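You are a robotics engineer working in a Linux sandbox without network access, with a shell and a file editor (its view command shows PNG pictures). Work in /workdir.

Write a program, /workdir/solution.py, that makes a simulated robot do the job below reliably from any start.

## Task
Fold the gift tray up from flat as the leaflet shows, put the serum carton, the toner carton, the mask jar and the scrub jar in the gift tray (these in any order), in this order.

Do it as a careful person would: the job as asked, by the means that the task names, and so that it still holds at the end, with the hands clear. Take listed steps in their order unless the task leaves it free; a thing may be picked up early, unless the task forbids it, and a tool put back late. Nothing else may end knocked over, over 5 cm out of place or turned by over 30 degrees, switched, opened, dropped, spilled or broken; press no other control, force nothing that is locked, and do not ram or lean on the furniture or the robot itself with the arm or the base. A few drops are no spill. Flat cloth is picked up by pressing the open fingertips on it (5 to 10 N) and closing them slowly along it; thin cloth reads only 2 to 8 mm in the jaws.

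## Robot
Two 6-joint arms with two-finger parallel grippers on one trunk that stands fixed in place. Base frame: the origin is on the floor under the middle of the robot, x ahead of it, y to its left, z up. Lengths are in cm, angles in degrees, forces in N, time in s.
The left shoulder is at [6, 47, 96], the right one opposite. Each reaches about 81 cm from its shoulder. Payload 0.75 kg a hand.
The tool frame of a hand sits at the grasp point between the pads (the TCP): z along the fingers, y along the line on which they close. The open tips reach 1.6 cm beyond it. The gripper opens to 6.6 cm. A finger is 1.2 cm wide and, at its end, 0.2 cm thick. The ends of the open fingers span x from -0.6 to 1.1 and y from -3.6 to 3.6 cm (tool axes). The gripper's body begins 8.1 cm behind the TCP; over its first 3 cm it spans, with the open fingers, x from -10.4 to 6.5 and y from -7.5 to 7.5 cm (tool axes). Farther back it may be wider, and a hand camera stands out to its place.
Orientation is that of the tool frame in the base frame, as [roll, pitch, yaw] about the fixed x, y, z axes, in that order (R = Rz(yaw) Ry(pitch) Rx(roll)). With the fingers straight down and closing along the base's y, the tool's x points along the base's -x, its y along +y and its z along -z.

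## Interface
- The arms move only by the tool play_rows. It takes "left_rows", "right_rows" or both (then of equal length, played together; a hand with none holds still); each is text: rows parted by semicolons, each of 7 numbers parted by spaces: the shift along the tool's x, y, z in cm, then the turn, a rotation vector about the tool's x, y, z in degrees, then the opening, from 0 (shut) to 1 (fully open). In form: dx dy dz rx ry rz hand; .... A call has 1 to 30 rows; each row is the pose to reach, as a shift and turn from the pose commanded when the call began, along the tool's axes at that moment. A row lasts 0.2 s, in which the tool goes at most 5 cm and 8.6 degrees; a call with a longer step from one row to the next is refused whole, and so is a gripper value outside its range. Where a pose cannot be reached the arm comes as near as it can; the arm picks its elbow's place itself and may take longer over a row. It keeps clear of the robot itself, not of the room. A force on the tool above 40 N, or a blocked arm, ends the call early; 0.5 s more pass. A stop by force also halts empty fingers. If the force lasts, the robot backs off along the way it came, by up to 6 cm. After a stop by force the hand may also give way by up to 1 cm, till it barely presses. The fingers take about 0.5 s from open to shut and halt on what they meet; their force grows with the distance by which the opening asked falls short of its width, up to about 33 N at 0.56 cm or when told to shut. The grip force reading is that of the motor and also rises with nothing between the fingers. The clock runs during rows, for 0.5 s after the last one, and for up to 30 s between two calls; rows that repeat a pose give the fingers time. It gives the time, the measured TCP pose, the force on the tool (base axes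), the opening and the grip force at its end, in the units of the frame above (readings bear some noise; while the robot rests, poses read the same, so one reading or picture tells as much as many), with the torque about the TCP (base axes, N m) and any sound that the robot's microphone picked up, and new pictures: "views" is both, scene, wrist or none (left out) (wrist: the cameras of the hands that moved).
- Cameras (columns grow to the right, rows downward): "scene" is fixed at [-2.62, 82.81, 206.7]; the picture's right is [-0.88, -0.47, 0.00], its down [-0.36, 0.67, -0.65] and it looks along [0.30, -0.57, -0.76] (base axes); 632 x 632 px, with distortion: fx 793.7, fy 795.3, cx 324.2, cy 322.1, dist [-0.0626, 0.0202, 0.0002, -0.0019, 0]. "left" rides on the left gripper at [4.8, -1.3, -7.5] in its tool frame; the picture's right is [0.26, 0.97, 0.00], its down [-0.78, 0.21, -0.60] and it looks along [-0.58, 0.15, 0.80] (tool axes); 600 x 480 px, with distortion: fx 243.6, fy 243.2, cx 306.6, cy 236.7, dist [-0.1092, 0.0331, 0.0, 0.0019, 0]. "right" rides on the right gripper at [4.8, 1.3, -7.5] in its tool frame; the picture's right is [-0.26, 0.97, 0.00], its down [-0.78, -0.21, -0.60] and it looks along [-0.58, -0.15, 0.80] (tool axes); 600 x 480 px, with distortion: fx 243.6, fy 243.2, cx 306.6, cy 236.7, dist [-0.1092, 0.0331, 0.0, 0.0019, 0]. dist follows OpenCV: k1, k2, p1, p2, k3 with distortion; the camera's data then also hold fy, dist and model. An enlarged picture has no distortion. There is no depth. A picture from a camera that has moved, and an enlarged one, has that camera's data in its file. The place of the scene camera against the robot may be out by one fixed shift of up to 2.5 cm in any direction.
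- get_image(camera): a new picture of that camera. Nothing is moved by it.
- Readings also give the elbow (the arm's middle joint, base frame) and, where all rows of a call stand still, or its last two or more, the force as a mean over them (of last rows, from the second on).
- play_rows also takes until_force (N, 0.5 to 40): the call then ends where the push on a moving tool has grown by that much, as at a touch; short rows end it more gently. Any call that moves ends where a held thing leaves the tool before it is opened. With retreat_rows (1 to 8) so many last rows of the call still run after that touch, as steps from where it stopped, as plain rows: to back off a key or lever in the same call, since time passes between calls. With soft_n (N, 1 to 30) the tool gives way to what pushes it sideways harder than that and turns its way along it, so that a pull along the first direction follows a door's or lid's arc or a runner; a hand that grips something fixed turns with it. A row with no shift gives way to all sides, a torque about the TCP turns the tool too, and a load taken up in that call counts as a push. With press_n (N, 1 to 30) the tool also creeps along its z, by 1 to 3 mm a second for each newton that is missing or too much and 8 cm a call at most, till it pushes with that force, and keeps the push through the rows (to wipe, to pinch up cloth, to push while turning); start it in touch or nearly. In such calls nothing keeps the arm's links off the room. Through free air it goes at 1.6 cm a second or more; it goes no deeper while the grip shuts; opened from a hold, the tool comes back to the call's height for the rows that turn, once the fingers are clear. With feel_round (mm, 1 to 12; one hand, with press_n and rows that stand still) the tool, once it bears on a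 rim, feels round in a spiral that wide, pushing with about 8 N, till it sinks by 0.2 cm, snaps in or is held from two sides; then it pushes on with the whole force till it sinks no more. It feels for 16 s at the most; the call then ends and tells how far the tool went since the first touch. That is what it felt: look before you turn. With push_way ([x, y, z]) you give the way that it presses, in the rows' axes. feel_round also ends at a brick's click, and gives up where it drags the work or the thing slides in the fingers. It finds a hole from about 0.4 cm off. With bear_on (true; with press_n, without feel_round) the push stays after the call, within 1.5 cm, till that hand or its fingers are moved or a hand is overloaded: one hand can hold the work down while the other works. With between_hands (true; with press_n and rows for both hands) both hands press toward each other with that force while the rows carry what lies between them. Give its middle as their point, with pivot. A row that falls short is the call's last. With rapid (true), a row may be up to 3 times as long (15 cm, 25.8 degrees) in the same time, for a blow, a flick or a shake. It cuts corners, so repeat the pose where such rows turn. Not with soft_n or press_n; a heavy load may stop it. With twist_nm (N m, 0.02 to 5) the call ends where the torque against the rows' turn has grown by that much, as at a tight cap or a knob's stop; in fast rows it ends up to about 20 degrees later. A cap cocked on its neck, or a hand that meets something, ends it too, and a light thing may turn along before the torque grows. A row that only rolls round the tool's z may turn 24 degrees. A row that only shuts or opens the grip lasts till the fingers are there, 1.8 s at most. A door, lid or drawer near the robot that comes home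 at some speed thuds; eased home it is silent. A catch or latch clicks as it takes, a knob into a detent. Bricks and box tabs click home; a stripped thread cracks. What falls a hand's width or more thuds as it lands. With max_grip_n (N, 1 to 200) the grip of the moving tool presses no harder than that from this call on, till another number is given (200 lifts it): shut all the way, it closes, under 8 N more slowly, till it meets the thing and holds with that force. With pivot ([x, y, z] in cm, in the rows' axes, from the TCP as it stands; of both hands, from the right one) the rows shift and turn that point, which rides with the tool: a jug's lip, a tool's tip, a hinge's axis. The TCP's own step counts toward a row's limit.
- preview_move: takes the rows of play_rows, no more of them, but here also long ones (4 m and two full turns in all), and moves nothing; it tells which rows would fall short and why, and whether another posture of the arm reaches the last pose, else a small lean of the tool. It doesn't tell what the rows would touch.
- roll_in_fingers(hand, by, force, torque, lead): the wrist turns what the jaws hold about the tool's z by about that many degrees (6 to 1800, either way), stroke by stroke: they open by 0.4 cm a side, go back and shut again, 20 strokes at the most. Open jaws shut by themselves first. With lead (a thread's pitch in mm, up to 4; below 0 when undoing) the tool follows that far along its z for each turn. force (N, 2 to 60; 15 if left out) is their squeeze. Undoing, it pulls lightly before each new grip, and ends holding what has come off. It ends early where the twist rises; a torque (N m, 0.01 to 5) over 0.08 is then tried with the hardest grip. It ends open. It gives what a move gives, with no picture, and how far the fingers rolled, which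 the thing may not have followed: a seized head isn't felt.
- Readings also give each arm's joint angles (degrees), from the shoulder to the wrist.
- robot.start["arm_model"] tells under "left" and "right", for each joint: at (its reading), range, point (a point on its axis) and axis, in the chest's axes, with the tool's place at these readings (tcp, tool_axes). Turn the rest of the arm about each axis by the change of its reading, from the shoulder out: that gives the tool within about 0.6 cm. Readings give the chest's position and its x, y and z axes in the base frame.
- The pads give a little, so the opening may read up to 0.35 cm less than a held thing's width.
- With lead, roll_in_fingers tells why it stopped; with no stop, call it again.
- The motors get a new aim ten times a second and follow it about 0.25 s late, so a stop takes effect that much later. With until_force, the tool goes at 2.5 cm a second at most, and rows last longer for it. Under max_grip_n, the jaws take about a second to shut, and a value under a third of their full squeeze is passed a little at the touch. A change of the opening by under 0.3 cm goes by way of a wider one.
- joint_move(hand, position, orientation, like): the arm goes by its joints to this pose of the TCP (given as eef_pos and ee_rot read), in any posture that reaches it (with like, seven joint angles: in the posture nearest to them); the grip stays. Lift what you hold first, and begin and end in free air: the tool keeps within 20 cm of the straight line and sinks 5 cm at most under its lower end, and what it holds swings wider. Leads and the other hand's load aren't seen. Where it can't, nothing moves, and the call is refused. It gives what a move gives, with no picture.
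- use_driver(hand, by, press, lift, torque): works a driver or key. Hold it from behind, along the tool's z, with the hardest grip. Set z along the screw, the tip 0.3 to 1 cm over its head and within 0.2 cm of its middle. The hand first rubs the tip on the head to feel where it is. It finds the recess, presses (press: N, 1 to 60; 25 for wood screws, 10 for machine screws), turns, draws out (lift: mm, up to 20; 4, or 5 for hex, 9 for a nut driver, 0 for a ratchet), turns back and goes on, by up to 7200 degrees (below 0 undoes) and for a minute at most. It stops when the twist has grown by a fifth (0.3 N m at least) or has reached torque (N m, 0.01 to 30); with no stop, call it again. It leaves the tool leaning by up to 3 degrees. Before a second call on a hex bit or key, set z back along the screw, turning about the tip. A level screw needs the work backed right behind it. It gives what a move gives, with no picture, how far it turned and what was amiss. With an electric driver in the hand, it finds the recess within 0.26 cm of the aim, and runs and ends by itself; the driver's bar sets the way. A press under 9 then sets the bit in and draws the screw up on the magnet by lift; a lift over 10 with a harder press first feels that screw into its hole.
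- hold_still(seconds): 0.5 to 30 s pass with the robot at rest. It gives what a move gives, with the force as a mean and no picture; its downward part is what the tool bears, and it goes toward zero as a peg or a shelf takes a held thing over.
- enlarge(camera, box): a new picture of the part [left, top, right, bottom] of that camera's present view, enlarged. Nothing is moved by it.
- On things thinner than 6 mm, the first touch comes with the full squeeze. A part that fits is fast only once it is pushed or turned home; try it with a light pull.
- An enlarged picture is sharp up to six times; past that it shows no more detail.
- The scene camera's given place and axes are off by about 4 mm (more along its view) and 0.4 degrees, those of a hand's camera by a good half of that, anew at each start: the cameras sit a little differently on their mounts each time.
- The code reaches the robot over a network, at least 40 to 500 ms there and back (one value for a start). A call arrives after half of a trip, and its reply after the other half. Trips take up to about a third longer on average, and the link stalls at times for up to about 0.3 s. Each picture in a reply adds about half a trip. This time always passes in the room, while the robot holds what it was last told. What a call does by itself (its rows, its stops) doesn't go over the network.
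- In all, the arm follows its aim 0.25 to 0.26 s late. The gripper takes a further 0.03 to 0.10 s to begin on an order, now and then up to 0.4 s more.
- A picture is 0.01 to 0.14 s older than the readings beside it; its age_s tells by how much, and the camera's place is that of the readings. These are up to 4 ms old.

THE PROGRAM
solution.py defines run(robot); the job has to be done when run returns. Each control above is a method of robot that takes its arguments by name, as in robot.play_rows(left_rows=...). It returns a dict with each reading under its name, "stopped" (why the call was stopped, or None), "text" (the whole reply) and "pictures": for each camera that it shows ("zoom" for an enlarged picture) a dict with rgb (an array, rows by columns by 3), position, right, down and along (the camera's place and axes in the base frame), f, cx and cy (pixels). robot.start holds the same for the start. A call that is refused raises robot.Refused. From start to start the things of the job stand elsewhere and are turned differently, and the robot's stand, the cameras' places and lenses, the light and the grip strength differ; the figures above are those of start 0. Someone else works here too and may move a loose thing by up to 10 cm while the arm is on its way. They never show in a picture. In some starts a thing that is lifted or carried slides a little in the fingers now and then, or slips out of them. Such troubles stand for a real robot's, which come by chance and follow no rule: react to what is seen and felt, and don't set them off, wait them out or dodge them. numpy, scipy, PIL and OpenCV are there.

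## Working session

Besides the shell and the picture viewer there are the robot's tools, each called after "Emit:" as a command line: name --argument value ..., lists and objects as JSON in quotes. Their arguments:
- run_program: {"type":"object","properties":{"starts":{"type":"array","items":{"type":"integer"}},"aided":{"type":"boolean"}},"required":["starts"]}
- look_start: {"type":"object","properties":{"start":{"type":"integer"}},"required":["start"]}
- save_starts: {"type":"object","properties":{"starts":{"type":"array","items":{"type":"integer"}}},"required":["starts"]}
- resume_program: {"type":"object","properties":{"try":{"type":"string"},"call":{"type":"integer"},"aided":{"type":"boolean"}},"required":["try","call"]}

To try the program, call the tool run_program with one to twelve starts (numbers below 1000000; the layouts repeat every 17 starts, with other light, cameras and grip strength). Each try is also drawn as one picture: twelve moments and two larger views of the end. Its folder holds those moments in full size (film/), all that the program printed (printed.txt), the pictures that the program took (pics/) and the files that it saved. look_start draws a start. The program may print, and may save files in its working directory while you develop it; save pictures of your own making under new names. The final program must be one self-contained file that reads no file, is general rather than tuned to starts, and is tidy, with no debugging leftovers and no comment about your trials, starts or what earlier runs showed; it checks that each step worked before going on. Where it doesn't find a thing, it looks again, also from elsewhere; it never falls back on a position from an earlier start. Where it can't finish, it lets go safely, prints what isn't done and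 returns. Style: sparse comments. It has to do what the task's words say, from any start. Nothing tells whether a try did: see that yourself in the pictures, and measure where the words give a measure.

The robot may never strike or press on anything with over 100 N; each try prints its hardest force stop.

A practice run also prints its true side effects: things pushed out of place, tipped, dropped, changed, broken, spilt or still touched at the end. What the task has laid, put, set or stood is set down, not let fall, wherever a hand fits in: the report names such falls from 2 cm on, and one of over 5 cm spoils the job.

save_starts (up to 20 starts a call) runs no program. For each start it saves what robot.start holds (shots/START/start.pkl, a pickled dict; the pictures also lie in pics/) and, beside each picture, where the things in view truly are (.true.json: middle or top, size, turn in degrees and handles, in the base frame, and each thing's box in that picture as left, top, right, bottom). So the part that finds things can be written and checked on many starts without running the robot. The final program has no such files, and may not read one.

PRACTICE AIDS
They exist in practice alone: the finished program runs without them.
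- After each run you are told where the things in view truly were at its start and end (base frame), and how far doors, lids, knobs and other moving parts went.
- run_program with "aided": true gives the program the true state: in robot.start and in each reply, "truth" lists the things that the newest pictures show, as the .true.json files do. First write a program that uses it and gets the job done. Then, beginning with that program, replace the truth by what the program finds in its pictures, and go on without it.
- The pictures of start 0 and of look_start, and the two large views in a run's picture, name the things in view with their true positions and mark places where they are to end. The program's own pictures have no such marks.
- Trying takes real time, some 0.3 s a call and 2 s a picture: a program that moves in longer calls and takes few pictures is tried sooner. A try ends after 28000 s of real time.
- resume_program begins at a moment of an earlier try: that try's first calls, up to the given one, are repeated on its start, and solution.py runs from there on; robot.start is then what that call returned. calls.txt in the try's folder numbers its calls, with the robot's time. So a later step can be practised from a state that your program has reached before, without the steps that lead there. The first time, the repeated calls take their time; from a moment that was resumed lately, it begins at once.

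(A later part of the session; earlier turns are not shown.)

```bash
cd /workdir; cat src/e_see.py
```

```text
# ---------------------------------------------------------------- seeing

# Tints are log R/G and log B/G, counted from those of the blue board; the third number is a tolerance.
PINK = np.array([0.48, -0.12])
COLOURS = {'board': (0, 0, 0.1), 'serum carton': (-0.11, -0.38, 0.13), 'toner carton': (0.3, 0.08, 0.11),
           'mask jar': (0.19, -0.22, 0.06), 'scrub jar': (0.31, -0.85, 0.3)}
SPREAD = np.array([3, 3, 0.02, 6] + [{'wall': 10, 'ear': 10, 'outer': 12, 'top': 4, 'inner': 6}[hinge[0]] for hinge in HINGES])


def tints(rgb):
    image = cv2.GaussianBlur(rgb.astype(np.float32), (0, 0), 1) + 4
    return np.log(image[..., ::2] / image[..., 1:2]), image.mean(axis=2)


def board_colour(rgb):
    """The tint and brightness of the board, found as the partner of the card's tint."""
    tint, light = tints(rgb)
    lit = light > 30
    counts = cv2.GaussianBlur(np.histogram2d(*tint[lit].T, bins=80, range=[(-0.8, 0.8)] * 2)[0], (0, 0), 1.5)
    pairs = counts[:56, 6:] * counts[24:, :-6]
    guess = 0.02 * np.add(np.unravel_index(pairs.argmax(), pairs.shape), (0, 6)) - 0.79
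    board = lit & (np.linalg.norm(tint - guess, axis=2) < 0.1)
    return np.median(tint[board], axis=0), np.median(light[board])


def pick(image, pixels, outside=0):
    x, y = np.moveaxis(np.round(np.clip(pixels, -9, 9999)).astype(int), -1, 0)
    inside = (x >= 0) & (y >= 0) & (x < image.shape[1]) & (y < image.shape[0])
    return np.where(inside, image[y * inside, x * inside], outside)


def border(mask, beside, count=350):
    """Pixels on the border between a mask and what lies beside it, with their outward normals."""
    soft = cv2.GaussianBlur(mask.astype(np.float32), (0, 0), 2)
    y, x = np.nonzero(mask & ~cv2.erode(mask.astype(np.uint8), np.ones((3, 3))).astype(bool))
    normals = -np.c_[cv2.Sobel(soft, -1, 1, 0)[y, x], cv2.Sobel(soft, -1, 0, 1)[y, x]]
    normals /= np.linalg.norm(normals, axis=1, keepdims=True) + 1e-6
    pixels = np.c_[x, y] + 0.4 * normals
    good = np.nonzero(pick(beside, pixels + 4 * normals, False) & pick(beside, pixels + 6 * normals, False))[0]
    good = good[::len(good) // count + 1]
    return pixels[good], normals[good]


class View:
    """A picture and its camera. The camera's error is a turn about the pivot and a shift; slack is how unsure it is."""

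    def __init__(self, picture, board, pivot, error, slack):
        self.position, self.pivot = np.array(picture['position']), pivot
        self.axes = np.array([picture['right'], picture['down'], picture['along']])
        self.f = np.array([picture['f'], picture.get('fy', picture['f'])])
        self.middle = np.array([picture['cx'], picture['cy']])
        self.dist = np.array(picture.get('dist', np.zeros(5)))
        self.prior = self.error = np.array(error, float)
        self.slack = np.repeat(slack, 3)
        tint, light = tints(picture['rgb'])
        self.tint, self.light, self.unlike = tint - board[0], light / board[1], {}
        self.green = picture['rgb'][..., 1] + 8.0
        pink, aside = np.moveaxis(self.tint @ np.array([PINK, PINK[::-1] * [-1, 1]]).T / (PINK @ PINK), -1, 0)
        self.card = (pink > 0.68) & (abs(aside) < 0.32) & (self.light > 0.42)
        self.clear = ((pink < 0.2) & (self.light > 0.42)) | ((pink < 0.55) & (self.light > 0.95))
        self.border = border(self.card, self.clear)
        self.patches = cv2.connectedComponents(self.card.astype(np.uint8))[1]

    def pose(self, error=None):
        error = self.error if error is None else error
        Q = rotation(error[:3])
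        return self.pivot + Q @ (self.position - self.pivot) + error[3:], self.axes @ Q.T

    def project(self, points, error=None):
        position, axes = self.pose(error)
        x, y, z = np.moveaxis((points - position) @ axes.T, -1, 0)
        x, y = x / np.maximum(z, 1), y / np.maximum(z, 1)
        k1, k2, p1, p2 = self.dist[:4]
        r = x * x + y * y
        k = 1 + k1 * r + k2 * r * r + 2 * (p1 * y + p2 * x)
        return self.middle + self.f * np.stack([x * k + p2 * r, y * k + p1 * r], axis=-1)

    def off_colour(self, name, points):
        """How far the picture at these points is from a thing's colour, in tolerances; nan where it is too dark to tell."""
        if name not in self.unlike:
            off = np.linalg.norm(cv2.GaussianBlur(self.tint, (0, 0), 1) - COLOURS[name][:2], axis=2) / COLOURS[name][2]
            self.unlike[name] = np.where(self.light > 0.45, off, np.nan)
        return pick(self.unlike[name], self.project(points), np.nan)

    def paint(self, polygons):
        mask = np.zeros(self.light.shape, np.uint8)
        for polygon in polygons:
            cv2.fillPoly(mask, [np.round(np.clip(polygon, -3000, 3000) * 4).astype(np.int32)], 1, shift=2)
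        return mask.astype(bool)


def rim_spots():
    """Spots round the rim of every panel: their panels' numbers and their places on them."""
    rims = []
    for shape in SHAPES:
        edges = zip(shape, np.roll(shape, -1, axis=0))
        rims.append(np.vstack([np.linspace(a, b, int(np.linalg.norm(b - a) / 0.5) + 1, endpoint=False) for a, b in edges]))
    return np.concatenate([[number] * len(rim) for number, rim in enumerate(rims)]), np.vstack(rims)


RIM_PANELS, RIM_SPOTS = rim_spots()
RIM_RINGS = [np.nonzero(RIM_PANELS == number)[0] for number in range(len(SHAPES))]


def outline(view, points):
    """Of the rim's points, those on the card's outline in a view: their numbers, pixels and outward normals."""
    pixels = view.project(points)
    normals = np.zeros_like(pixels)
    for ring in RIM_RINGS:
        along = np.roll(pixels[ring], -1, axis=0) - pixels[ring]
        across = along[:, ::-1] * [1, -1]
        normals[ring] = across * np.sign((across * pixels[ring]).sum()) / (np.linalg.norm(along, axis=1, keepdims=True) + 1e-6)
    covered = view.paint(pixels[ring] for ring in RIM_RINGS)
    free = np.nonzero(~pick(covered, pixels + 2.5 * normals, True))[0]
    return free, pixels[free], normals[free]


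def fit_tray(views, guess, spread, blur=14):
    """Bends and shifts the tray, and corrects the cameras, until its outline lies on the card's in all views."""
    def rim(vector):
        return Tray.of(vector).place(RIM_PANELS, RIM_SPOTS)

    size = len(spread)
    prior = np.concatenate([guess.vector()] + [view.prior for view in views])
    slack = np.concatenate([spread] + [view.slack for view in views])
    state = prior.copy()
    for blur in np.geomspace(blur, 2, 12):
        points = rim(state[:size])
        nudged = [rim(state[:size] + step) for step in 0.05 * np.eye(size)]
        H, g = np.diag(slack ** -2.0), (prior - state) / slack ** 2
        for at, view in zip(range(size, len(state), 6), views):
            view.error, (seen, seen_normals) = state[at:at + 6].copy(), view.border
            numbers, pixels, normals = outline(view, points)
            if len(numbers) == 0 or len(seen) == 0:
                continue
            distance, nearest = cKDTree(np.c_[pixels, 2 * blur * normals]).query(np.c_[seen, 2 * blur * seen_normals])
            numbers, pixels, normals = numbers[nearest], pixels[nearest], normals[nearest]
            moved = [view.project(other[numbers]) for other in nudged]
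            moved += [view.project(points[numbers], view.error + step) for step in 0.05 * np.eye(6)]
            J = np.zeros((len(seen), len(state)))
            J[:, [*range(size), *range(at, at + 6)]] = ((np.array(moved) - pixels) * normals).sum(axis=2).T / 0.05
            miss = ((seen - pixels) * normals).sum(axis=1)
            weight = (distance < 3 * blur + 3) / (1 + (miss / blur) ** 2) ** 2 / (4 + blur) ** 2
            H, g = H + J.T * weight @ J, g + J.T @ (weight * miss)
        state += np.linalg.solve(H, g)
    return Tray.of(state[:size])


def misfit(views, tray):
    """The share of the card's area in the views that the tray's outline gets wrong."""
    points, wrong, total = tray.place(RIM_PANELS, RIM_SPOTS), 1000, 1000
    inside = tray.origin + grid((-7, 7), (-12, 12), (5,))[[0, 1, 3, 2]] @ tray.axes.T
    for view in views:
        pixels = view.project(points)
        model = view.paint(pixels[ring] for ring in RIM_RINGS)
        stray = view.card & ~model & (np.bincount(view.patches[model], minlength=view.patches.max() + 1) > 200)[view.patches]
        missing = model & view.clear
        if tray.closed(LEFT) and tray.closed(RIGHT):
            missing &= ~view.paint([view.project(inside)])
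        wrong += cv2.erode((stray | missing).astype(np.uint8), np.ones((3, 3))).sum()
        total += (model & view.card).sum()
    return wrong / total


def search_tray(views, tray, reach=14, heights=(0,)):
    """The place nearby at which most of the tray, bent as it is, lies on card in the views."""
    spots = tray.place(RIM_PANELS, RIM_SPOTS)[::8] - tray.origin
    origins = tray.origin + grid(*[np.arange(-reach, reach + 1, 1.4)] * 2, heights)
    swings = np.arange(-36, 37, 6)
    scores = np.array([sum(pick(view.card * 1 - view.clear, view.project(origins[:, None] + spots @ Rz(swing).T)).sum(axis=1)
                           for view in views) for swing in swings])
    i, j = np.unravel_index(scores.argmax(), scores.shape)
    return Tray(origins[j], tray.yaw + swings[i], tray.angle)


def other_shapes():
    """Ways in which one part of the tray may be bent."""
    shapes = [{hinge: angle} for hinge in WALLS for angle in range(0, 91, 15)] + [raised(FRONT), raised(BACK)]
    shapes += [{ear: angle} for ear in EARS for angle in (-40, -20, 0, 25, 90)]
    return shapes + flap_shapes(LEFT) + flap_shapes(RIGHT)


def follow_tray(views, tray, outcomes, held=False):
    """The tray as the views show it, and its misfit, given where it was and how it may have been bent since."""
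    def fitted(start):
        found = fit_tray(views, start, SPREAD * np.r_[[0.05 if held else 1] * 4, np.ones(len(HINGES))]).settled()
        return misfit(views, found), found, [view.error for view in views]

    guesses = [tray.bent(angles) for angles in (*outcomes, {})]
    fits = [fitted(guess) for guess in guesses]
    if not held and min(fit[0] for fit in fits) > 0.03:
        fits += [fitted(search_tray(views, guess)) for guess in guesses]
    wrong, tray, errors = fits[np.argmin([fit[0] for fit in fits] + 0.0005 * np.arange(len(fits)))]
    for _ in range(0 if held else 4):
        for view, error in zip(views, errors):
            view.error = error
        other = min(map(tray.bent, other_shapes()), key=lambda other: misfit(views, other))
        if misfit(views, other) > wrong - 0.004:
            break
        wrong, tray, errors = fitted(other)
    for ear in EARS:
        if not held and tray.angle['wall', ear[2]] > 65 and tray.angle[ear] > 12 and tray.angle['outer', ear[1]] < 33:
            angle, contrast = ear_angle(views, tray, ear)
            if contrast > 0.09:
                tray.angle[ear] = angle
    return tray, wrong


def ear_angle(views, tray, ear):
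    """The angle at which the ear's cut edge, with the light and dark dots of its flutes, shows best, and how well."""
    angles, spots = np.arange(-60, 131, 2.5), np.linspace((0.8, 4.73), (4.1, 4.52), 34)
    edges = np.array([tray.bent({ear: angle}).place(1 + HINGES.index(ear), spots) for angle in angles])
    score = 0
    for view in views:
        light = np.log(pick(view.green, view.project(edges), 1))
        score += np.median(abs(light[:, 3:] - light[:, :-3]), axis=1) / len(views)
    score = np.convolve(score, np.ones(3) / 3, 'same')
    return angles[score.argmax()], score.max()


def match(view, thing, centres, yaw, margins):
    """For each centre, the share of the thing's outline at which its colour ends; a glancing view counts less."""
    spots, normals = (part @ Rz(yaw).T for part in thing.rim())
    spots, half, score = centres[:, None] + spots, UP * thing.size[2] / 2, 0
    facing = ((view.pose()[0] - spots) * normals).sum(axis=2) > 0
    for margin in margins:
        ends = []
        for rim in spots + half, spots - half:
            inside, outside = (view.off_colour(thing.name, rim + sign * margin * normals) for sign in (-1, 1))
            ends.append(np.nan_to_num(np.clip(2 * (outside - inside), 0, 1) * np.clip(3 - 2 * inside, 0, 1)))
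        score += np.maximum(ends[0], ends[1] * facing).mean(axis=1) / len(margins)
    sight = view.position - centres
    return score * np.interp(sight[:, 2] / np.linalg.norm(sight, axis=1), [0.45, 0.68], [0.3, 1])


def locate(views, thing, centres, yaws, level):
    """The thing as it best fits the views, starting from these centres, and its score in the best view.
    level gives the height of what a thing stands on."""
    def best(centres, yaws, margins):
        scores = np.array([[match(view, thing, centres, yaw, margins) for view in views] for yaw in yaws])
        total = (scores ** 2).sum(axis=1)
        i, j = np.unravel_index(total.argmax(), total.shape)
        return thing.moved(centres[j], yaws[i]), scores[i, :, j].max()

    top = centres + UP * thing.size[2] / 2
    centres = centres[np.any([view.off_colour(thing.name, top) < 1.5 for view in views], axis=0) | (thing.name == 'board')]
    if len(centres) == 0:
        return thing, 0
    found, score = best(centres, [0] if thing.round else yaws, [1])
    for step, swing, margins in (0.35, 4, [0.5, 1]), (0.12, 1.5, [0.2, 0.45, 0.8]):
        middle = np.r_[found.centre[:2], level(found) + thing.size[2] / 2]
        offsets = step * np.arange(-3, 4)
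        turns = [0] if thing.round else swing * 10 / max(thing.size) * np.arange(-2, 3)
        found, score = best(middle + grid(offsets, offsets, [0]), found.yaw + np.array(turns), margins)
    return found, score


class Eyes:
    def view(self, camera, around=None, half=28, slack=None):
        """A new picture of a hand's camera, or of the scene camera enlarged round a place."""
        if camera == SCENE:
            wide = self.rig.robot.start['pictures']['scene']
            x, y, z = np.array([wide['right'], wide['down'], wide['along']]) @ (around - wide['position'])
            size = np.array(wide['rgb'].shape[1::-1]) - 1
            middle = np.clip([wide['cx'] + wide['f'] * x / z, wide['cy'] + wide['f'] * y / z], 0, size)
            box = np.clip([middle - wide['f'] * half / z, middle + wide['f'] * half / z], 0, size)
            picture = self.rig.call('enlarge', camera='scene', box=box.astype(int).ravel().tolist())['pictures']['zoom']
            pivot, slack = np.array(picture['position']), slack or (0.1, 0.15)
        else:
            picture = self.rig.call('get_image', camera=SIDES[camera])['pictures'][SIDES[camera]]
            pivot, slack = self.rig.hands[camera].p, slack or (0.5, 0.15)
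        if camera not in self.colours:
            self.colours[camera] = board_colour(picture['rgb'])
        return View(picture, self.colours[camera], pivot, self.errors.get(camera, np.zeros(6)), slack)

    def look_from(self, u=0, v=17, z=20, lean=10, spin=90):
        ways = {side: self.tip(min(u, 50 - self.tray.origin[0]), side * v, z, self.posture(side, lean, 0, spin), OPEN) for side in SIDES}
        self.rig.move({side: self.route(side, way) for side, way in ways.items()})
        if self.rig.adrift:
            self.rig.adrift = False
            for side, way in ways.items():
                self.rig.jump(side, way)
            self.rig.move({side: [way] for side, way in ways.items()})

    def calibrate(self):
        """Finds the flat blank and, from its outline, how the cameras truly stand; tells whether that worked."""
        self.look_from()
        views = [self.view(SCENE, self.tray.origin, 34, (0.4, 1.3))] + [self.view(side, slack=(3, 0.35)) for side in (LEFT, RIGHT)]
        for view, sag in zip(views, (0, 0.3, 0.3)):
            view.prior = np.r_[0, 0, 0, -sag * UP]
        tray = fit_tray(views, search_tray(views, self.tray, 16, (-3, 0, 3)), np.r_[3, 3, 2, 6, np.full(len(HINGES), 0.1)], 28)
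        if misfit(views, tray) > 0.07:
            return False
        self.tray, self.errors = tray, {camera: view.error for camera, view in zip((SCENE, LEFT, RIGHT), views)}
        for side, hand in self.rig.hands.items():
            hand.skew = rotation(self.errors[side][:3])
        return True

    def find_blank(self):
        ahead = np.array(self.rig.robot.start['chest position']) + [44, 0, -21]
        for shift in (0, 0, 0), (0, 14, 0), (0, -14, 0), (8, 0, 4):
            self.tray, self.colours = Tray(ahead + shift, 0), {}
            if self.calibrate() and self.calibrate():
                return
        raise GiveUp('the blank is not to be seen')

    def look(self):
        """Brings the tray's place and creases up to date; returns the views."""
        for pose in (), (3, 22, 23, 5), (-3, 14, 22, 15):
            self.look_from(*pose)
            views = [self.view(SCENE, self.at(0, 0, 2)), self.view(LEFT), self.view(RIGHT)]
            tray, wrong = follow_tray(views, self.tray, self.outcomes)
            if wrong < 0.09:
                self.tray, self.outcomes = tray, []
                return views
        raise GiveUp('the tray is not to be made out')

    def peek(self, side):
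        """Looks at one end flap while the other hand holds the tray."""
        self.go(side, [self.tip(0, side * 19, 16, self.posture(side, 15, 0, 0), OPEN)])
        views = [self.view(SCENE, self.at(0, 0, 2)), self.view(side, slack=(0.8, 0.25))]
        self.tray = follow_tray(views, self.tray, flap_shapes(side)[1:], held=True)[0]

    def level(self, thing):
        """The height of what a thing stands on: the tray's base, the board or the table."""
        if self.tray.holds(thing):
            return self.tray.origin[2] + CARD
        beside = self.board.distance(thing.outline() * [1, 1, 0] + self.board.centre * UP) > 0
        return self.tray.origin[2] - BOARD[2] * beside.mean()

    def spot(self, views, thing, around, reach):
        """Looks for a thing in the views, within reach of a place, and notes where it is."""
        centres = around * [1, 1, 0] + grid(*[np.arange(-r, r + 1) for r in reach], [self.tray.origin[2] + thing.size[2] / 2])
        found, score = locate(views, thing, centres, np.arange(0, 180, 15), self.level)
        thing.seen = score > 0.4
        if thing.seen:
            thing.centre, thing.yaw = found.centre, found.yaw

    def survey(self, views):
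        """Finds the goods whose places are in doubt, from as many places as it takes."""
        for thing in self.goods:
            if not thing.seen and thing.centre is not None:
                self.spot(views, thing, thing.centre, (3, 3))
        for pose in (2, 36, 22, 0), (-6, 30, 21, 0, 0), (8, 30, 21, 0, 0), (0, 42, 24, 0, 30), (0, 14, 22, 5, 30):
            missing = [thing for thing in self.goods if not thing.seen]
            if not missing:
                break
            self.look_from(*pose)
            views = views + [view for side in SIDES for view in (self.view(SCENE, self.at(2, side * 26, 0)), self.view(side))]
            if self.board is None:
                centres = self.tray.origin + grid(range(-12, 13), range(-12, 13), [-BOARD[2] / 2])
                self.board = locate(views, Thing('board', BOARD), centres, range(-12, 13, 3), lambda _: self.tray.origin[2] - BOARD[2])[0]
            for thing in missing:
                self.spot(views, thing, self.board.centre, (23, 56))

    def inspect(self, side, thing):
        """Finds a thing anew from just above it, as the hand's readings count places."""
        view = self.view(side)
        view.error = view.error * [1, 1, 1, 0, 0, 1]
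        self.spot([view], thing, thing.centre, (12, 12))
        if not thing.seen:
            raise Trouble(f'the {thing.name} is not where it was')
```

```bash
cd /workdir; ls runs | tail -20; ./lg 071_start102 'roll_over|STEP close|seat|heard' | head -70
```

```text
064_start10
064_start13
064_start4
064_start5
065_start104
065_start112
066_start103
066_start105
066_start109
066_start116
067_start116
068_start116
069_start116
070_start116
071_start102
071_start106
071_start107
071_start108
071_start110
071_start111
STEP close the right end 1
STEP close the right end 2
[243] roll_over r [0 -20.7 4.7][0 -17.9 5.8] w2.99 e[0 0.1 0 ] o-0.1 F[2 1 2.] row=49 rwt=53 T42.7,1.9,-2
[244] roll_over r [-0.1 -18.5 4.4][0 -12.5 6.9] w6.56 e[-0 0.2 0 ] o-0.1 F[-6 -5 2.] riw=2 row=76 rwt=56 T42.7,1.9,-2
[245] roll_over r [-0 -14.9 3.2][0 -8.9 5.7] w6.57 e[-0 -0.1 0 ] o-0.1 F[-6 -5 2.] riw=4 row=90 rwt=82 T42.7,1.9,-2
[246] roll_over r [0.1 -12.9 0.5][0.2 -9.3 0.4] w3.66 e[0.2 0.1 -0.3] o-0.1 F[-3 -10 -0.] riw=60 row=87 rwt=85 T42.7,1.9,-2
[247] roll_over r [0.1 -12.7 0.4][0.1 -10.7 0.4] w2.06 e[0.1 0.1 0.1] o-0.1 F[3 3 -0.] riw=133 row=90 rwt=29 T42.7,1.9,-2
[248] roll_over r [0 -12.8 0.5][0.1 -9.8 0.4] w3.02 e[0 -0.2 -0.3] o-0.1 F[0 -7 0.] riw=96 row=88 rwt=57 T42.7,1.9,-2
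[249] roll_over r [0.1 -12.7 0.4][0.1 -10.6 0.4] w2.05 e[0.1 0.1 0.1] o-0.1 F[6 6 1.] riw=133 row=90 rwt=28 T42.7,1.9,-2
[250] roll_over r [0.1 -12.8 0.6][0.1 -9.9 0.5] w2.89 e[0.1 -0.3 -0.2] o-0.1 F[-6 -10 -4.] riw=102 row=88 rwt=52 T42.7,1.9,-2
[251] roll_over r [0.1 -12.7 0.4][0.1 -10.6 0.4] w2.05 e[0.1 0.1 0 ] o-0.1 F[7 8 0.] riw=133 row=90 rwt=28 T42.7,2.0,-2
[252] roll_over r [-0.1 -12.8 0.6][-0.1 -9.5 0.5] w3.29 e[-0.1 -0.1 -0.2] o-0.1 F[-2 -6 0.] riw=93 row=86 rwt=56 T42.7,2.0,-2
[253] roll_over r [-0.1 -12.7 0.4][-0.1 -10.6 0.4] w2.08 e[-0 0.2 0.1] o-0.1 F[6 5 1.] riw=133 row=90 rwt=27 T42.8,2.0,-2
[254] roll_over r [-0.2 -12.7 0.5][-0.2 -9.8 0.4] w2.96 e[-0.2 -0.2 -0.3] o-0.1 F[-4 -8 -4.] riw=98 row=88 rwt=54 T42.8,2.0,-2
[255] roll_over r [-0.2 -15 9 ][-0.2 -8.5 9 ] w6.57 e[-0.2 0.1 0 ] o-0.1 F[-0 -1 -4.] riw=73 row=52 rwt=48 T42.6,1.9,-3
STEP close the right end 3
[271] roll_over r [0.3 -17.9 2.6][0.3 -12.8 6.6] w6.55 e[0.3 0 0 ] o-0.1 F[-4 -3 1.] riw=73 row=52 rwt=48 T42.6,1.9,-3
[272] roll_over r [-0.1 -12.4 4.2][0.2 -7.3 8.4] w6.57 e[0.1 0.2 0.1] o-0.1 F[-6 -9 2.] riw=73 row=90 rwt=48 T42.6,1.9,-3
[273] roll_over r [0.1 -12.9 0.5][0.2 -10 0.4] w2.88 e[0.2 -0.3 -0.3] o-0.1 F[-6 -12 6.] riw=93 row=90 rwt=64 T42.6,1.9,-3
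[274] roll_over r [0.2 -12.7 0.4][0.2 -11.9 0.4] w0.86 e[0.2 -0.5 0.2] o-0.1 F[2 0 4.] riw=115 row=90 rwt=65 T42.6,2.0,-3
[275] roll_over r [-0 -12.8 1.1][0 -11.8 1.1] w0.92 e[0 -0.1 -0.3] o-0.1 F[6 7 -3.] riw=111 row=90 rwt=69 T42.6,2.0,-3
[276] roll_over r [-0 -12.7 1.2][-0 -11.9 1.2] w0.88 e[-0 -0.1 -0.2] o-0.1 F[4 4 1.] riw=111 row=90 rwt=69 T42.6,2.0,-3
[277] roll_over r [-0 -12.7 0.4][-0 -11.9 0.4] w0.88 e[-0 -0.1 -0.1] o-0.1 F[-2 -2 18.] riw=111 row=90 rwt=69 T42.6,2.0,-3
[278] roll_over r [-0.1 -12.8 1 ][-0.1 -11.7 1 ] w1.13 e[-0.1 -0 -0.4] o-0.1 F[6 6 -4.] riw=109 row=90 rwt=69 T42.6,2.0,-3
[279] roll_over r [-0.1 -12.7 1.1][-0.1 -11.9 1.1] w0.87 e[-0.1 -0.1 -0.3] o-0.1 F[5 5 -1.] riw=111 row=90 rwt=69 T42.6,2.0,-3
[280] roll_over r [-0 -12.7 0.4][-0 -11.9 0.4] w0.88 e[-0 -0.1 -0.1] o-0.1 F[-5 -4 19.] riw=111 row=90 rwt=69 T42.6,2.0,-3
[281] roll_over r [-0.1 -12.8 1 ][-0.1 -11.7 1 ] w1.12 e[-0.1 -0 -0.4] o-0.1 F[6 6 -5.] riw=108 row=90 rwt=69 T42.6,2.0,-3
[282] roll_over r [-0.1 -12.8 1 ][-0.1 -11.9 1 ] w0.88 e[-0.1 -0.1 -0.4] o-0.1 F[6 7 -6.] riw=111 row=90 rwt=69 T42.6,2.0,-3
[283] roll_over r [-0 -12.7 0.4][-0 -11.8 0.4] w0.90 e[-0 -0.1 -0.1] o-0.1 F[-3 -2 20.] riw=111 row=90 rwt=69 T42.6,2.0,-3
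[284] roll_over r [0.1 -15.1 8.7][0.1 -8.5 8.7] w6.63 e[0.1 0.1 -0.3] o-0.1 F[0 -0 -4.] riw=72 row=52 rwt=48 T42.7,2.0,-3
STEP close the right end 4
[300] roll_over r [0 -17.7 2.4][0 -12.5 6.4] w6.54 e[0.1 0.3 -0.1] o-0.1 F[-4 -2 2.] riw=72 row=52 rwt=48 T42.6,2.0,-3
[301] roll_over r [-0.2 -12.4 4.2][-0 -7.3 8.3] w6.58 e[-0.1 0.2 0.1] o-0.1 F[-6 -9 4.] riw=72 row=90 rwt=48 T42.6,2.0,-3
[302] roll_over r [0.2 -12.8 0.4][0.3 -9.9 0.4] w2.84 e[0.3 -0.2 -0.3] o-0.1 F[-6 -13 4.] riw=92 row=90 rwt=64 T42.6,2.0,-3
[303] roll_over r [0.3 -12.8 0.5][0.3 -11.9 0.4] w0.85 e[0.3 -0.6 0.2] o-0.1 F[2 -1 2.] riw=114 row=90 rwt=66 T42.6,2.0,-3
[304] roll_over r [0.1 -12.8 1.3][0.1 -11.9 1.3] w0.91 e[0.1 -0.2 -0.1] o-0.1 F[6 5 -2.] riw=111 row=90 rwt=69 T42.6,2.1,-3
[305] roll_over r [0.1 -12.8 1.3][0.1 -11.9 1.3] w0.88 e[0.1 -0.2 -0.1] o-0.1 F[2 2 -1.] riw=111 row=90 rwt=69 T42.6,2.1,-3
[306] roll_over r [0.1 -12.8 0.4][0.1 -11.9 0.4] w0.89 e[0.1 -0.1 -0.1] o-0.1 F[-1 -0 17.] riw=111 row=90 rwt=69 T42.6,2.1,-3
[307] roll_over r [-0.1 -12.8 1.1][-0 -11.6 1.1] w1.20 e[-0 -0 -0.3] o-0.1 F[4 4 0.] riw=108 row=90 rwt=69 T42.6,2.1,-3
[308] roll_over r [-0.1 -12.7 1.1][-0 -11.9 1.1] w0.84 e[-0 -0.1 -0.3] o-0.1 F[5 5 -0.] riw=111 row=90 rwt=69 T42.6,2.1,-3
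[309] roll_over r [0 -12.7 1 ][0 -11.9 1 ] w0.83 e[0 -0.1 0.5] o-0.1 F[-8 -8 26.] riw=111 row=90 rwt=69 T42.6,2.1,-3
[310] roll_over r [0 -12.8 1 ][0 -11.7 1 ] w1.08 e[0 -0 -0.4] o-0.1 F[5 5 -4.] riw=109 row=90 rwt=68 T42.6,2.1,-3
[311] roll_over r [-0 -12.8 1.1][-0 -11.9 1.1] w0.86 e[-0 -0.1 -0.3] o-0.1 F[5 4 -2.] riw=112 row=90 rwt=68 T42.6,2.1,-3
[312] roll_over r [0 -12.8 1 ][0 -11.9 1 ] w0.87 e[0 -0.1 0.5] o-0.1 F[-4 -4 24.] riw=111 row=90 rwt=69 T42.6,2.1,-3
[313] roll_over r [-0.3 -15.3 8.9][-0.2 -8.7 8.9] w6.61 e[-0.2 -0.1 -0.1] o-0.1 F[-0 -1 -3.] riw=72 row=52 rwt=48 T42.6,2.1,-3
STEP close the right end 5
[329] roll_over r [-0 -18.2 2.4][-0 -13 6.4] w6.59 e[-0 -0.2 -0.1] o-0.1 F[-4 -2 2.] riw=72 row=52 rwt=48 T42.6,2.0,-3
[330] roll_over r [-0.1 -12.4 4.2][0 -7.3 8.4] w6.61 e[-0 0.2 0.1] o-0.1 F[-7 -10 4.] riw=72 row=90 rwt=48 T42.6,2.0,-3
[331] roll_over r [0.1 -12.9 0.5][0.2 -9.9 0.4] w3.05 e[0.2 -0.2 -0.3] o-0.1 F[-8 -16 5.] riw=91 row=88 rwt=62 T42.6,2.1,-3
[332] roll_over r [0.2 -12.7 0.4][0.2 -10.7 0.4] w2.05 e[0.2 0.1 0.2] o-0.1 F[7 5 -1.] riw=133 row=90 rwt=28 T42.6,2.1,-3
[333] roll_over r [-0.1 -12.8 0.5][-0 -9.5 0.4] w3.30 e[-0 -0.1 -0.3] o-0.1 F[1 -4 -7.] riw=108 row=86 rwt=34 T42.6,2.1,-3
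[334] roll_over r [-0 -12.8 0.5][-0 -9.7 0.4] w3.10 e[0 0.5 0.2] o-0.1 F[8 8 1.] riw=123 row=87 rwt=20 T42.6,2.1,-3
[335] roll_over r [-0.1 -12.8 0.7][-0 -9.8 0.5] w3.05 e[-0 -0.3 -0.1] o-0.1 F[-3 -9 -0.] riw=104 row=87 rwt=47 T42.6,2.1,-3
[336] roll_over r [-0 -12.7 0.5][-0 -10.7 0.4] w2.06 e[-0 0.1 0 ] o-0.1 F[8 7 1.] riw=134 row=90 rwt=27 T42.6,2.1,-3
[337] roll_over r [-0.1 -12.8 0.7][-0 -9.8 0.5] w3.00 e[-0 -0.2 -0.1] o-0.1 F[-6 -12 -1.] riw=102 row=88 rwt=50 T42.6,2.1,-3
[338] roll_over r [0.1 -12.6 0.4][0.1 -10.6 0.4] w2.05 e[0.1 0.2 -0 ] o-0.1 F[8 7 0.] riw=133 row=90 rwt=28 T42.7,2.1,-3
[339] roll_over r [-0.1 -12.7 0.5][-0.1 -9.8 0.4] w2.98 e[-0.1 -0.2 -0.3] o-0.1 F[0 -4 0.] riw=103 row=87 rwt=48 T42.7,2.2,-3
[341] roll_over r [-0.1 -15.1 8.8][-0.1 -8.5 8.8] w6.59 e[-0.1 0.1 -0.2] o-0.1 F[-1 -0 -4.] riw=77 row=52 rwt=44 T42.7,2.1,-3
STEP close the right end 6
[374] roll_over r [0.1 -18.2 2.5][0.1 -13 6.6] w6.57 e[0.1 -0.2 0 ] o0.6 F[-4 -3 2.] riw=80 row=48 rwt=42 T42.3,1.4,-6
[375] roll_over r [-0.3 -12.4 4.3][-0.1 -7.3 8.4] w6.59 e[-0.2 0.2 0.1] o0.6 F[-6 -8 3.] riw=80 row=90 rwt=42 T42.3,1.4,-6
[376] roll_over r [0.1 -12.9 0.6][0.2 -10.1 0.5] w2.77 e[0.1 -0.4 -0.2] o0.6 F[-7 -12 6.] riw=96 row=90 rwt=62 T42.4,1.4,-6
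[377] roll_over r [0.2 -12.8 0.4][0.2 -12 0.3] w0.84 e[0.2 -0.6 -0 ] o0.6 F[4 1 1.] riw=115 row=90 rwt=64 T42.4,1.4,-6
[378] roll_over r [0.1 -12.8 1.2][0.1 -11.7 1.2] w1.12 e[0 -0.1 -0.2] o0.6 F[6 8 -3.] riw=112 row=90 rwt=65 T42.4,1.4,-6
[379] roll_over r [0.1 -12.8 1.2][0.1 -11.9 1.2] w0.86 e[0.1 -0.2 -0.2] o0.6 F[5 5 -0.] riw=114 row=90 rwt=66 T42.4,1.4,-6
[380] roll_over r [-0 -12.9 -0.1][-0 -11.9 -0.1] w0.93 e[-0 -0.2 -0.6] o0.6 F[2 3 12.] riw=112 row=90 rwt=68 T42.4,1.4,-6
[381] roll_over r [-0.3 -12.8 1.2][-0.3 -11.8 1.2] w1.03 e[-0.3 -0.1 -0.2] o0.6 F[4 5 -3.] riw=112 row=90 rwt=66 T42.4,1.4,-6
[382] roll_over r [-0.3 -12.8 1.2][-0.3 -11.9 1.2] w0.82 e[-0.3 -0.1 -0.2] o0.6 F[5 6 0.] riw=113 row=90 rwt=66 T42.4,1.4,-6
[383] roll_over r [-0.2 -12.8 0.7][-0.2 -11.9 0.7] w0.89 e[-0.2 -0.1 0.2] o0.6 F[-4 -3 22.] riw=112 row=90 rwt=68 T42.4,1.4,-6
[384] roll_over r [-0.2 -12.9 1.1][-0.2 -11.8 1.1] w1.10 e[-0.2 -0.1 -0.3] o0.6 F[4 5 -4.] riw=110 row=90 rwt=68 T42.4,1.4,-6
```

```bash
cd /workdir; for r in 107 108 110 111; do echo == $r; W=170 ./lg 071_start$r 'roll_over|STEP close|seat_t|heard' | head -36; done
```

```text
== 107
STEP close the right end 1
STEP close the right end 2
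[184] roll_over r [0 -20.9 4.8][0 -18 5.9] w3.03 e[0 -0.1 0.1] o-0.2 F[1 2 3.] riw=9 row=48 rwt=48 T40.1,-3.6,4
[185] roll_over r [-0 -18.6 4.6][0 -12.5 7.1] w6.58 e[-0 0.2 0.2] o-0.2 F[-6 -3 2.] riw=9 row=75 rwt=51 T40.1,-3.6,4
[186] roll_over r [0.1 -14.9 3.3][0.1 -8.8 5.8] w6.59 e[0.1 -0 0.1] o-0.2 F[-4 -4 3.] riw=13 row=90 rwt=74 T40.1,-3.6,4
[188] roll_over r [0.1 -12.8 0.8][0.1 -10.1 0.7] w2.69 e[0.2 -0.3 0 ] o-0.2 F[-9 -18 12.] riw=64 row=89 rwt=96 T40.1,-3.6,3
[189] roll_over r [0 -12.8 0.6][0 -12 0.6] w0.87 e[0.1 -0.6 0 ] o-0.2 F[5 2 -2.] riw=109 row=90 rwt=71 T40.1,-3.6,3
[190] roll_over r [-0.2 -12.9 1.2][-0.2 -11.7 1.2] w1.15 e[-0.2 -0.1 -0.2] o-0.2 F[5 5 -3.] riw=109 row=90 rwt=70 T40.1,-3.5,3
[191] roll_over r [-0.2 -12.8 1.2][-0.2 -11.9 1.2] w0.89 e[-0.2 -0.2 -0.2] o-0.2 F[2 4 -2.] riw=110 row=90 rwt=71 T40.1,-3.6,3
 >> heard: click, click
[192] roll_over r [-0.3 -12.8 0.4][-0.3 -11.9 0.4] w0.94 e[-0.3 -0.2 -0.1] o-0.2 F[0 2 16.] riw=99 row=90 rwt=82 T40.1,-3.6,3
[193] roll_over r [-0.2 -15.4 8.8][-0.1 -8.9 8.7] w6.55 e[-0.1 -0.2 -0.2] o-0.2 F[0 -1 -3.] riw=98 row=90 rwt=82 T40.1,-3.6,3
[202] seat_tabs r [-0.1 -11.5 6.3] w0.04 e[-0.1 -0 -0.2] o-0.2 F[1 1 2.] riw=98 row=90 rwt=82 T40.1,-3.6,3
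[203] seat_tabs r [-0.2 -11.5 5.4] w0.04 e[-0.2 0 0.2] o-0.2 F[-3 -5 22.] riw=87 row=90 rwt=94 T40.1,-3.6,3
[204] seat_tabs r [-0.2 -11.5 8.8] w0.04 e[-0.2 -0 -0.2] o-0.2 F[2 1 -3.] riw=87 row=90 rwt=93 T40.1,-3.6,3
STEP close the left end 1
STEP close the left end 2
[237] roll_over l [-0 18.1 5.9][-0 20.9 4.8] w3.00 e[-0 0.1 0.1] o-0.2 F[0 -2 2.] low=48 lwt=52 riw=87 row=90 rwt=92 T40.3,-3.4,3
[238] roll_over l [-0.1 12.5 7.1][-0.2 18.6 4.6] w6.60 e[-0.1 -0.2 0.2] o-0.2 F[-4 5 1.] liw=2 low=75 lwt=55 riw=87 row=90 rwt=92 T40.3,-3.4,3
[239] roll_over l [-0 8.8 5.8][-0.1 15 3.3] w6.60 e[-0 0 0.1] o-0.2 F[-5 6 2.] liw=5 low=90 lwt=80 riw=87 row=90 rwt=92 T40.3,-3.4,3
[240] roll_over l [0.4 9.9 1.1][0.3 12.7 1.1] w2.82 e[0.4 0.2 0.4] o-0.2 F[-5 14 10.] liw=56 low=90 lwt=100 riw=87 row=90 rwt=92 T40.3,-3.4,3
[241] roll_over l [0.4 11.9 1.2][0.4 12.8 1.2] w0.91 e[0.4 0.5 0.3] o-0.2 F[1 4 1.] liw=110 low=90 lwt=70 riw=87 row=90 rwt=92 T40.3,-3.5,3
[242] roll_over l [0.1 11.7 1.2][0.1 12.8 1.2] w1.08 e[0.1 0.1 -0.2] o-0.2 F[6 -8 -3.] liw=109 low=90 lwt=70 riw=87 row=90 rwt=92 T40.3,-3.5,3
[243] roll_over l [0 11.9 1.2][0 12.8 1.2] w0.85 e[0 0.1 -0.2] o-0.2 F[5 -6 0.] liw=110 low=90 lwt=70 riw=87 row=90 rwt=92 T40.3,-3.5,3
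 >> heard: click, click
[244] roll_over l [0.1 11.9 0.5][0.1 12.8 0.5] w0.91 e[0.1 0.1 0 ] o-0.2 F[0 1 19.] liw=100 low=90 lwt=81 riw=87 row=90 rwt=92 T40.3,-3.5,3
[245] roll_over l [-0.1 8.4 9 ][-0.1 15 9 ] w6.61 e[-0.1 -0.2 -0 ] o-0.2 F[0 2 -2.] liw=98 low=90 lwt=81 riw=87 row=90 rwt=92 T40.3,-3.5,3
[251] seat_tabs l [0 11.7 6.2] w0.00 e[0 0.2 -0.3] o-0.2 F[0 -0 1.] liw=98 low=90 lwt=81 riw=87 row=90 rwt=92 T40.3,-3.5,3
[252] seat_tabs l [0.1 11.5 5.4] w0.00 e[0.1 0.1 0.2] o-0.2 F[1 0 20.] liw=87 low=90 lwt=93 riw=87 row=90 rwt=92 T40.3,-3.5,3
[253] seat_tabs l [-0.1 11.5 8.8] w0.00 e[-0.1 -0 -0.2] o-0.2 F[1 0 -4.] liw=87 low=90 lwt=92 riw=87 row=90 rwt=92 T40.3,-3.4,3
== 108
== 110
STEP close the right end 1
STEP close the right end 2
[198] roll_over r [0 -20.7 4.7][0 -18 5.8] w2.95 e[0 0 0.] o0.1 F[1 2 2.] riw=10 row=48 rwt=42 T40.5,6.6,-3
[199] roll_over r [-0.1 -18.7 4.3][-0 -12.6 6.8] w6.57 e[-0.1 0.1 -0.1] o0.1 F[-4 -6 0.] riw=10 row=76 rwt=44 T40.5,6.6,-3
[200] roll_over r [0.1 -14.9 3.2][0.1 -8.8 5.6] w6.58 e[0.1 -0 -0.1] o0.1 F[-5 -6 2.] riw=14 row=90 rwt=73 T40.5,6.6,-3
[201] roll_over r [0.1 -12.5 1.1][0.1 -9.6 1.1] w2.90 e[0.2 0.1 0.4] o0.1 F[-6 -14 9.] riw=55 row=90 rwt=100 T40.5,6.6,-3
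[202] roll_over r [0.1 -12.8 1.2][0.1 -10.8 1.2] w2.02 e[0.1 -0 0.2] o0.1 F[1 0 -2.] riw=82 row=89 rwt=82 T40.5,6.6,-3
[203] roll_over r [0.1 -12.8 0.9][0.1 -9.6 0.8] w3.17 e[0.1 -0.2 0.1] o0.1 F[-2 -8 9.] riw=72 row=90 rwt=80 T40.5,6.6,-3
[204] roll_over r [0.2 -12.8 0.8][0.2 -11.9 0.8] w0.88 e[0.2 -0.5 0.1] o0.1 F[4 0 2.] riw=110 row=90 rwt=70 T40.5,6.6,-3
[205] roll_over r [-0 -12.8 1.2][-0 -11.8 1.2] w1.05 e[-0 -0.1 -0.2] o0.1 F[6 6 -3.] riw=109 row=90 rwt=69 T40.5,6.7,-3
[206] roll_over r [-0 -12.8 1.2][-0 -11.9 1.2] w0.90 e[-0 -0.1 -0.2] o0.1 F[5 6 -0.] riw=109 row=90 rwt=71 T40.5,6.7,-3
 >> heard: click, click
[207] roll_over r [-0 -12.8 0.4][-0 -11.9 0.4] w0.91 e[-0 -0.2 -0.1] o0.1 F[-2 -2 17.] riw=98 row=90 rwt=82 T40.5,6.7,-3
[208] roll_over r [-0.1 -15.2 8.9][-0.1 -8.6 8.9] w6.55 e[-0.1 0 -0.1] o0.1 F[0 -1 -3.] riw=97 row=90 rwt=82 T40.5,6.7,-3
[214] seat_tabs r [-0.2 -11.5 6.5] w0.00 e[-0.2 0.1 0 ] o0.1 F[-2 -2 2.] riw=97 row=90 rwt=82 T40.5,6.7,-3
[215] seat_tabs r [-0.2 -11.3 5.4] w0.00 e[-0.2 0.2 0.2] o0.1 F[-3 -3 21.] riw=87 row=90 rwt=93 T40.5,6.7,-3
[216] seat_tabs r [-0.1 -11.4 8.8] w0.00 e[-0 0.1 -0.2] o0.1 F[-0 1 -2.] riw=86 row=90 rwt=93 T40.5,6.6,-3
STEP close the left end 1
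STEP close the left end 2
[249] roll_over l [-0 18 5.9][-0 20.7 4.8] w2.97 e[-0 -0 0.1] o-0.2 F[0 0 2.] low=48 lwt=50 riw=87 row=90 rwt=93 T40.4,7.3,-3
[250] roll_over l [-0 12.5 6.9][-0 18.5 4.4] w6.54 e[-0 -0.2 0 ] o-0.2 F[-5 4 1.] liw=2 low=77 lwt=54 riw=87 row=90 rwt=93 T40.4,7.3,-3
[251] roll_over l [0.1 8.8 5.8][0.1 14.8 3.3] w6.54 e[0.1 -0 0 ] o-0.2 F[-5 4 2.] liw=5 low=90 lwt=79 riw=87 row=90 rwt=93 T40.4,7.3,-3
[252] roll_over l [0.2 9.4 1.2][0.1 12.1 1.2] w2.74 e[0.2 -0.4 0.5] o-0.2 F[-3 8 11.] liw=60 low=90 lwt=97 riw=87 row=90 rwt=93 T40.4,7.3,-3
[253] roll_over l [0 11.9 0.8][0 12.8 0.8] w0.88 e[0.1 0.5 -0.2] o-0.2 F[5 -1 -1.] liw=110 low=90 lwt=70 riw=87 row=90 rwt=93 T40.4,7.3,-3
[254] roll_over l [0 11.8 1.3][0 13 1.3] w1.12 e[0 0.2 -0.1] o-0.2 F[4 -2 -4.] liw=99 low=90 lwt=80 riw=87 row=90 rwt=93 T40.4,7.3,-3
 >> heard: click, click
[255] roll_over l [0 12 1.3][0 12.9 1.3] w0.91 e[0 0.2 -0.1] o-0.2 F[4 -3 -1.] liw=100 low=90 lwt=81 riw=87 row=90 rwt=93 T40.4,7.3,-3
[256] roll_over l [-0 11.9 0.5][-0 12.9 0.5] w0.94 e[0 0.2 -0 ] o-0.2 F[0 2 20.] liw=99 low=90 lwt=81 riw=87 row=90 rwt=93 T40.5,7.3,-3
[257] roll_over l [-0.1 8.6 9 ][-0.1 15.2 9 ] w6.60 e[-0.1 0 0 ] o-0.2 F[-0 0 -3.] liw=98 low=90 lwt=81 riw=87 row=90 rwt=93 T40.5,7.3,-3
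[263] seat_tabs l [0 11.2 6.6] w0.01 e[0 -0.3 0.1] o-0.2 F[2 -0 2.] liw=98 low=90 lwt=81 riw=87 row=90 rwt=92 T40.5,7.3,-3
[264] seat_tabs l [-0.2 11.2 5.5] w0.01 e[-0.2 -0.3 0.3] o-0.2 F[1 2 22.] liw=85 low=90 lwt=94 riw=87 row=90 rwt=92 T40.5,7.3,-3
[265] seat_tabs l [-0.2 11.5 8.7] w0.01 e[-0.2 0 -0.3] o-0.2 F[-1 0 -3.] liw=85 low=90 lwt=94 riw=87 row=90 rwt=92 T40.4,7.3,-3
== 111
STEP close the right end 1
STEP close the right end 2
[183] roll_over r [-0 -20.9 4.8][-0 -18.1 5.9] w3.04 e[-0 -0.1 0.1] o0.4 F[2 1 3.] fw=86 row=47 rwt=50 T40.1,-11.5,0
[184] roll_over r [-0.1 -18.7 4.5][-0 -12.6 7 ] w6.58 e[-0.1 0.1 0.1] o0.4 F[-4 -2 1.] fw=86 riw=2 row=71 rwt=57 T40.1,-11.5,0
[185] roll_over r [-0 -15 3.3][0 -8.9 5.8] w6.58 e[0 -0.1 0.1] o0.4 F[-4 -3 3.] fw=86 riw=5 row=90 rwt=80 T40.1,-11.5,0
[186] roll_over r [0.1 -12.6 1 ][0.2 -9.8 1 ] w2.84 e[0.1 -0.1 0.3] o0.4 F[-4 -9 9.] fw=86 riw=56 row=90 rwt=99 T40.1,-11.5,0
[187] roll_over r [0.1 -12.9 1 ][0.1 -10.7 1 ] w2.15 e[0.1 0 0.2] o0.4 F[2 -1 -1.] fw=86 riw=76 row=89 rwt=87 T40.1,-11.5,0
[188] roll_over r [-0 -12.9 0.8][0.1 -9.8 0.7] w3.08 e[0 -0.3 -0 ] o0.4 F[-4 -9 7.] fw=86 riw=63 row=90 rwt=91 T40.1,-11.4,0
[189] roll_over r [-0 -12.8 0.8][0 -12 0.7] w0.84 e[0 -0.6 0.2] o0.4 F[1 -2 4.] fw=86 riw=110 row=90 rwt=70 T40.1,-11.4,0
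[190] roll_over r [-0.1 -12.9 1.3][-0.1 -11.8 1.3] w1.09 e[-0.1 -0.1 -0.1] o0.4 F[4 3 -4.] fw=86 riw=100 row=90 rwt=79 T40.1,-11.4,0
 >> heard: click, click
[191] roll_over r [-0.2 -12.8 1.3][-0.2 -11.9 1.3] w0.89 e[-0.2 -0.2 -0.1] o0.4 F[2 3 0.] fw=86 riw=100 row=90 rwt=80 T40.1,-11.4,0
[192] roll_over r [-0.1 -12.8 0.3][-0.1 -11.9 0.3] w0.91 e[-0.1 -0.2 -0.2] o0.4 F[2 2 16.] fw=86 riw=99 row=90 rwt=81 T40.1,-11.4,0
[193] roll_over r [0 -15.2 9 ][0.1 -8.6 9 ] w6.62 e[0.1 -0 -0 ] o0.4 F[-0 -1 -3.] fw=86 riw=98 row=90 rwt=82 T40.1,-11.4,0
[199] seat_tabs r [-0.1 -11.4 6.6] w0.00 e[-0.1 0.1 0.1] o0.4 F[2 1 2.] fw=86 riw=98 row=90 rwt=82 T40.1,-11.4,0
[200] seat_tabs r [-0.3 -11.3 5.3] w0.00 e[-0.3 0.2 0.1] o0.4 F[0 0 20.] fw=86 riw=85 row=90 rwt=94 T40.1,-11.4,0
[201] seat_tabs r [-0.1 -11.3 9 ] w0.00 e[-0.1 0.2 0 ] o0.4 F[0 -0 -2.] fw=86 riw=85 row=89 rwt=94 T40.1,-11.4,0
STEP close the left end 1
STEP close the left end 2
[234] roll_over l [-0.1 17.8 5.8][-0.1 20.6 4.6] w3.06 e[-0.1 -0.2 -0 ] o0.7 F[2 -1 3.] low=50 lwt=53 riw=86 row=90 rwt=94 T38.3,-12.0,-5
[235] roll_over l [0 12.6 6.9][-0 18.7 4.4] w6.58 e[-0 -0.1 0 ] o0.7 F[-5 6 0.] low=75 lwt=56 riw=86 row=90 rwt=94 T38.3,-12.0,-5
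[236] roll_over l [0.1 8.8 5.6][0.1 15 3.1] w6.60 e[0.1 0 -0.1] o0.7 F[-6 7 3.] liw=5 low=90 lwt=82 riw=86 row=90 rwt=94 T38.3,-12.0,-5
[237] roll_over l [0.3 9.6 1.2][0.2 12.6 1.2] w2.93 e[0.2 -0 0.4] o0.7 F[-6 16 10.] liw=53 low=90 lwt=100 riw=86 row=90 rwt=94 T38.3,-12.1,-5
[238] roll_over l [0.3 10.8 1.2][0.2 12.9 1.2] w2.09 e[0.3 0 0.2] o0.7 F[6 -8 -1.] liw=76 low=89 lwt=87 riw=86 row=90 rwt=94 T38.4,-12.1,-5
[239] roll_over l [0.3 9.8 0.4][0.3 12.8 0.5] w3.05 e[0.3 0.2 -0.3] o0.7 F[5 -0 6.] liw=64 low=90 lwt=90 riw=86 row=90 rwt=94 T38.4,-12.1,-5
[240] roll_over l [0.3 12 0.2][0.3 12.8 0.3] w0.85 e[0.3 0.5 0 ] o0.7 F[3 -1 0.] liw=110 low=90 lwt=70 riw=86 row=90 rwt=94 T38.4,-12.1,-5
[241] roll_over l [-0 11.8 1 ][-0 12.9 1 ] w1.15 e[-0 0.1 -0.4] o0.7 F[7 -10 -4.] liw=100 low=90 lwt=79 riw=86 row=90 rwt=94 T38.4,-12.1,-5
 >> heard: click, click
[242] roll_over l [0.1 12 1.2][0.1 12.9 1.2] w0.90 e[0.1 0.2 -0.2] o0.7 F[-1 0 -1.] liw=100 low=90 lwt=81 riw=86 row=90 rwt=94 T38.4,-12.1,-5
[243] roll_over l [0.1 11.9 0.3][0.1 12.9 0.3] w0.94 e[0.1 0.2 -0.2] o0.7 F[4 -5 15.] liw=97 low=90 lwt=83 riw=86 row=90 rwt=94 T38.4,-12.1,-5
[244] roll_over l [0 8.6 8.8][-0 15.2 8.8] w6.60 e[-0 0 -0.2] o0.7 F[0 -1 -4.] liw=96 low=90 lwt=83 riw=86 row=90 rwt=94 T38.4,-12.1,-5
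[250] seat_tabs l [-0.2 11.8 6.1] w0.01 e[-0.1 0.2 -0.4] o0.7 F[-5 7 1.] liw=96 low=90 lwt=83 riw=86 row=90 rwt=94 T38.4,-12.1,-5
[251] seat_tabs l [-0.1 11.6 5 ] w0.01 e[-0.1 0.1 -0.2] o0.7 F[4 -4 19.] liw=86 low=90 lwt=93 riw=86 row=90 rwt=94 T38.4,-12.1,-5
[252] seat_tabs l [-0 11.5 9.2] w0.01 e[-0 0 0.2] o0.7 F[-1 -0 -2.] liw=86 low=90 lwt=94 riw=86 row=90 rwt=94 T38.4,-12.1,-5
```

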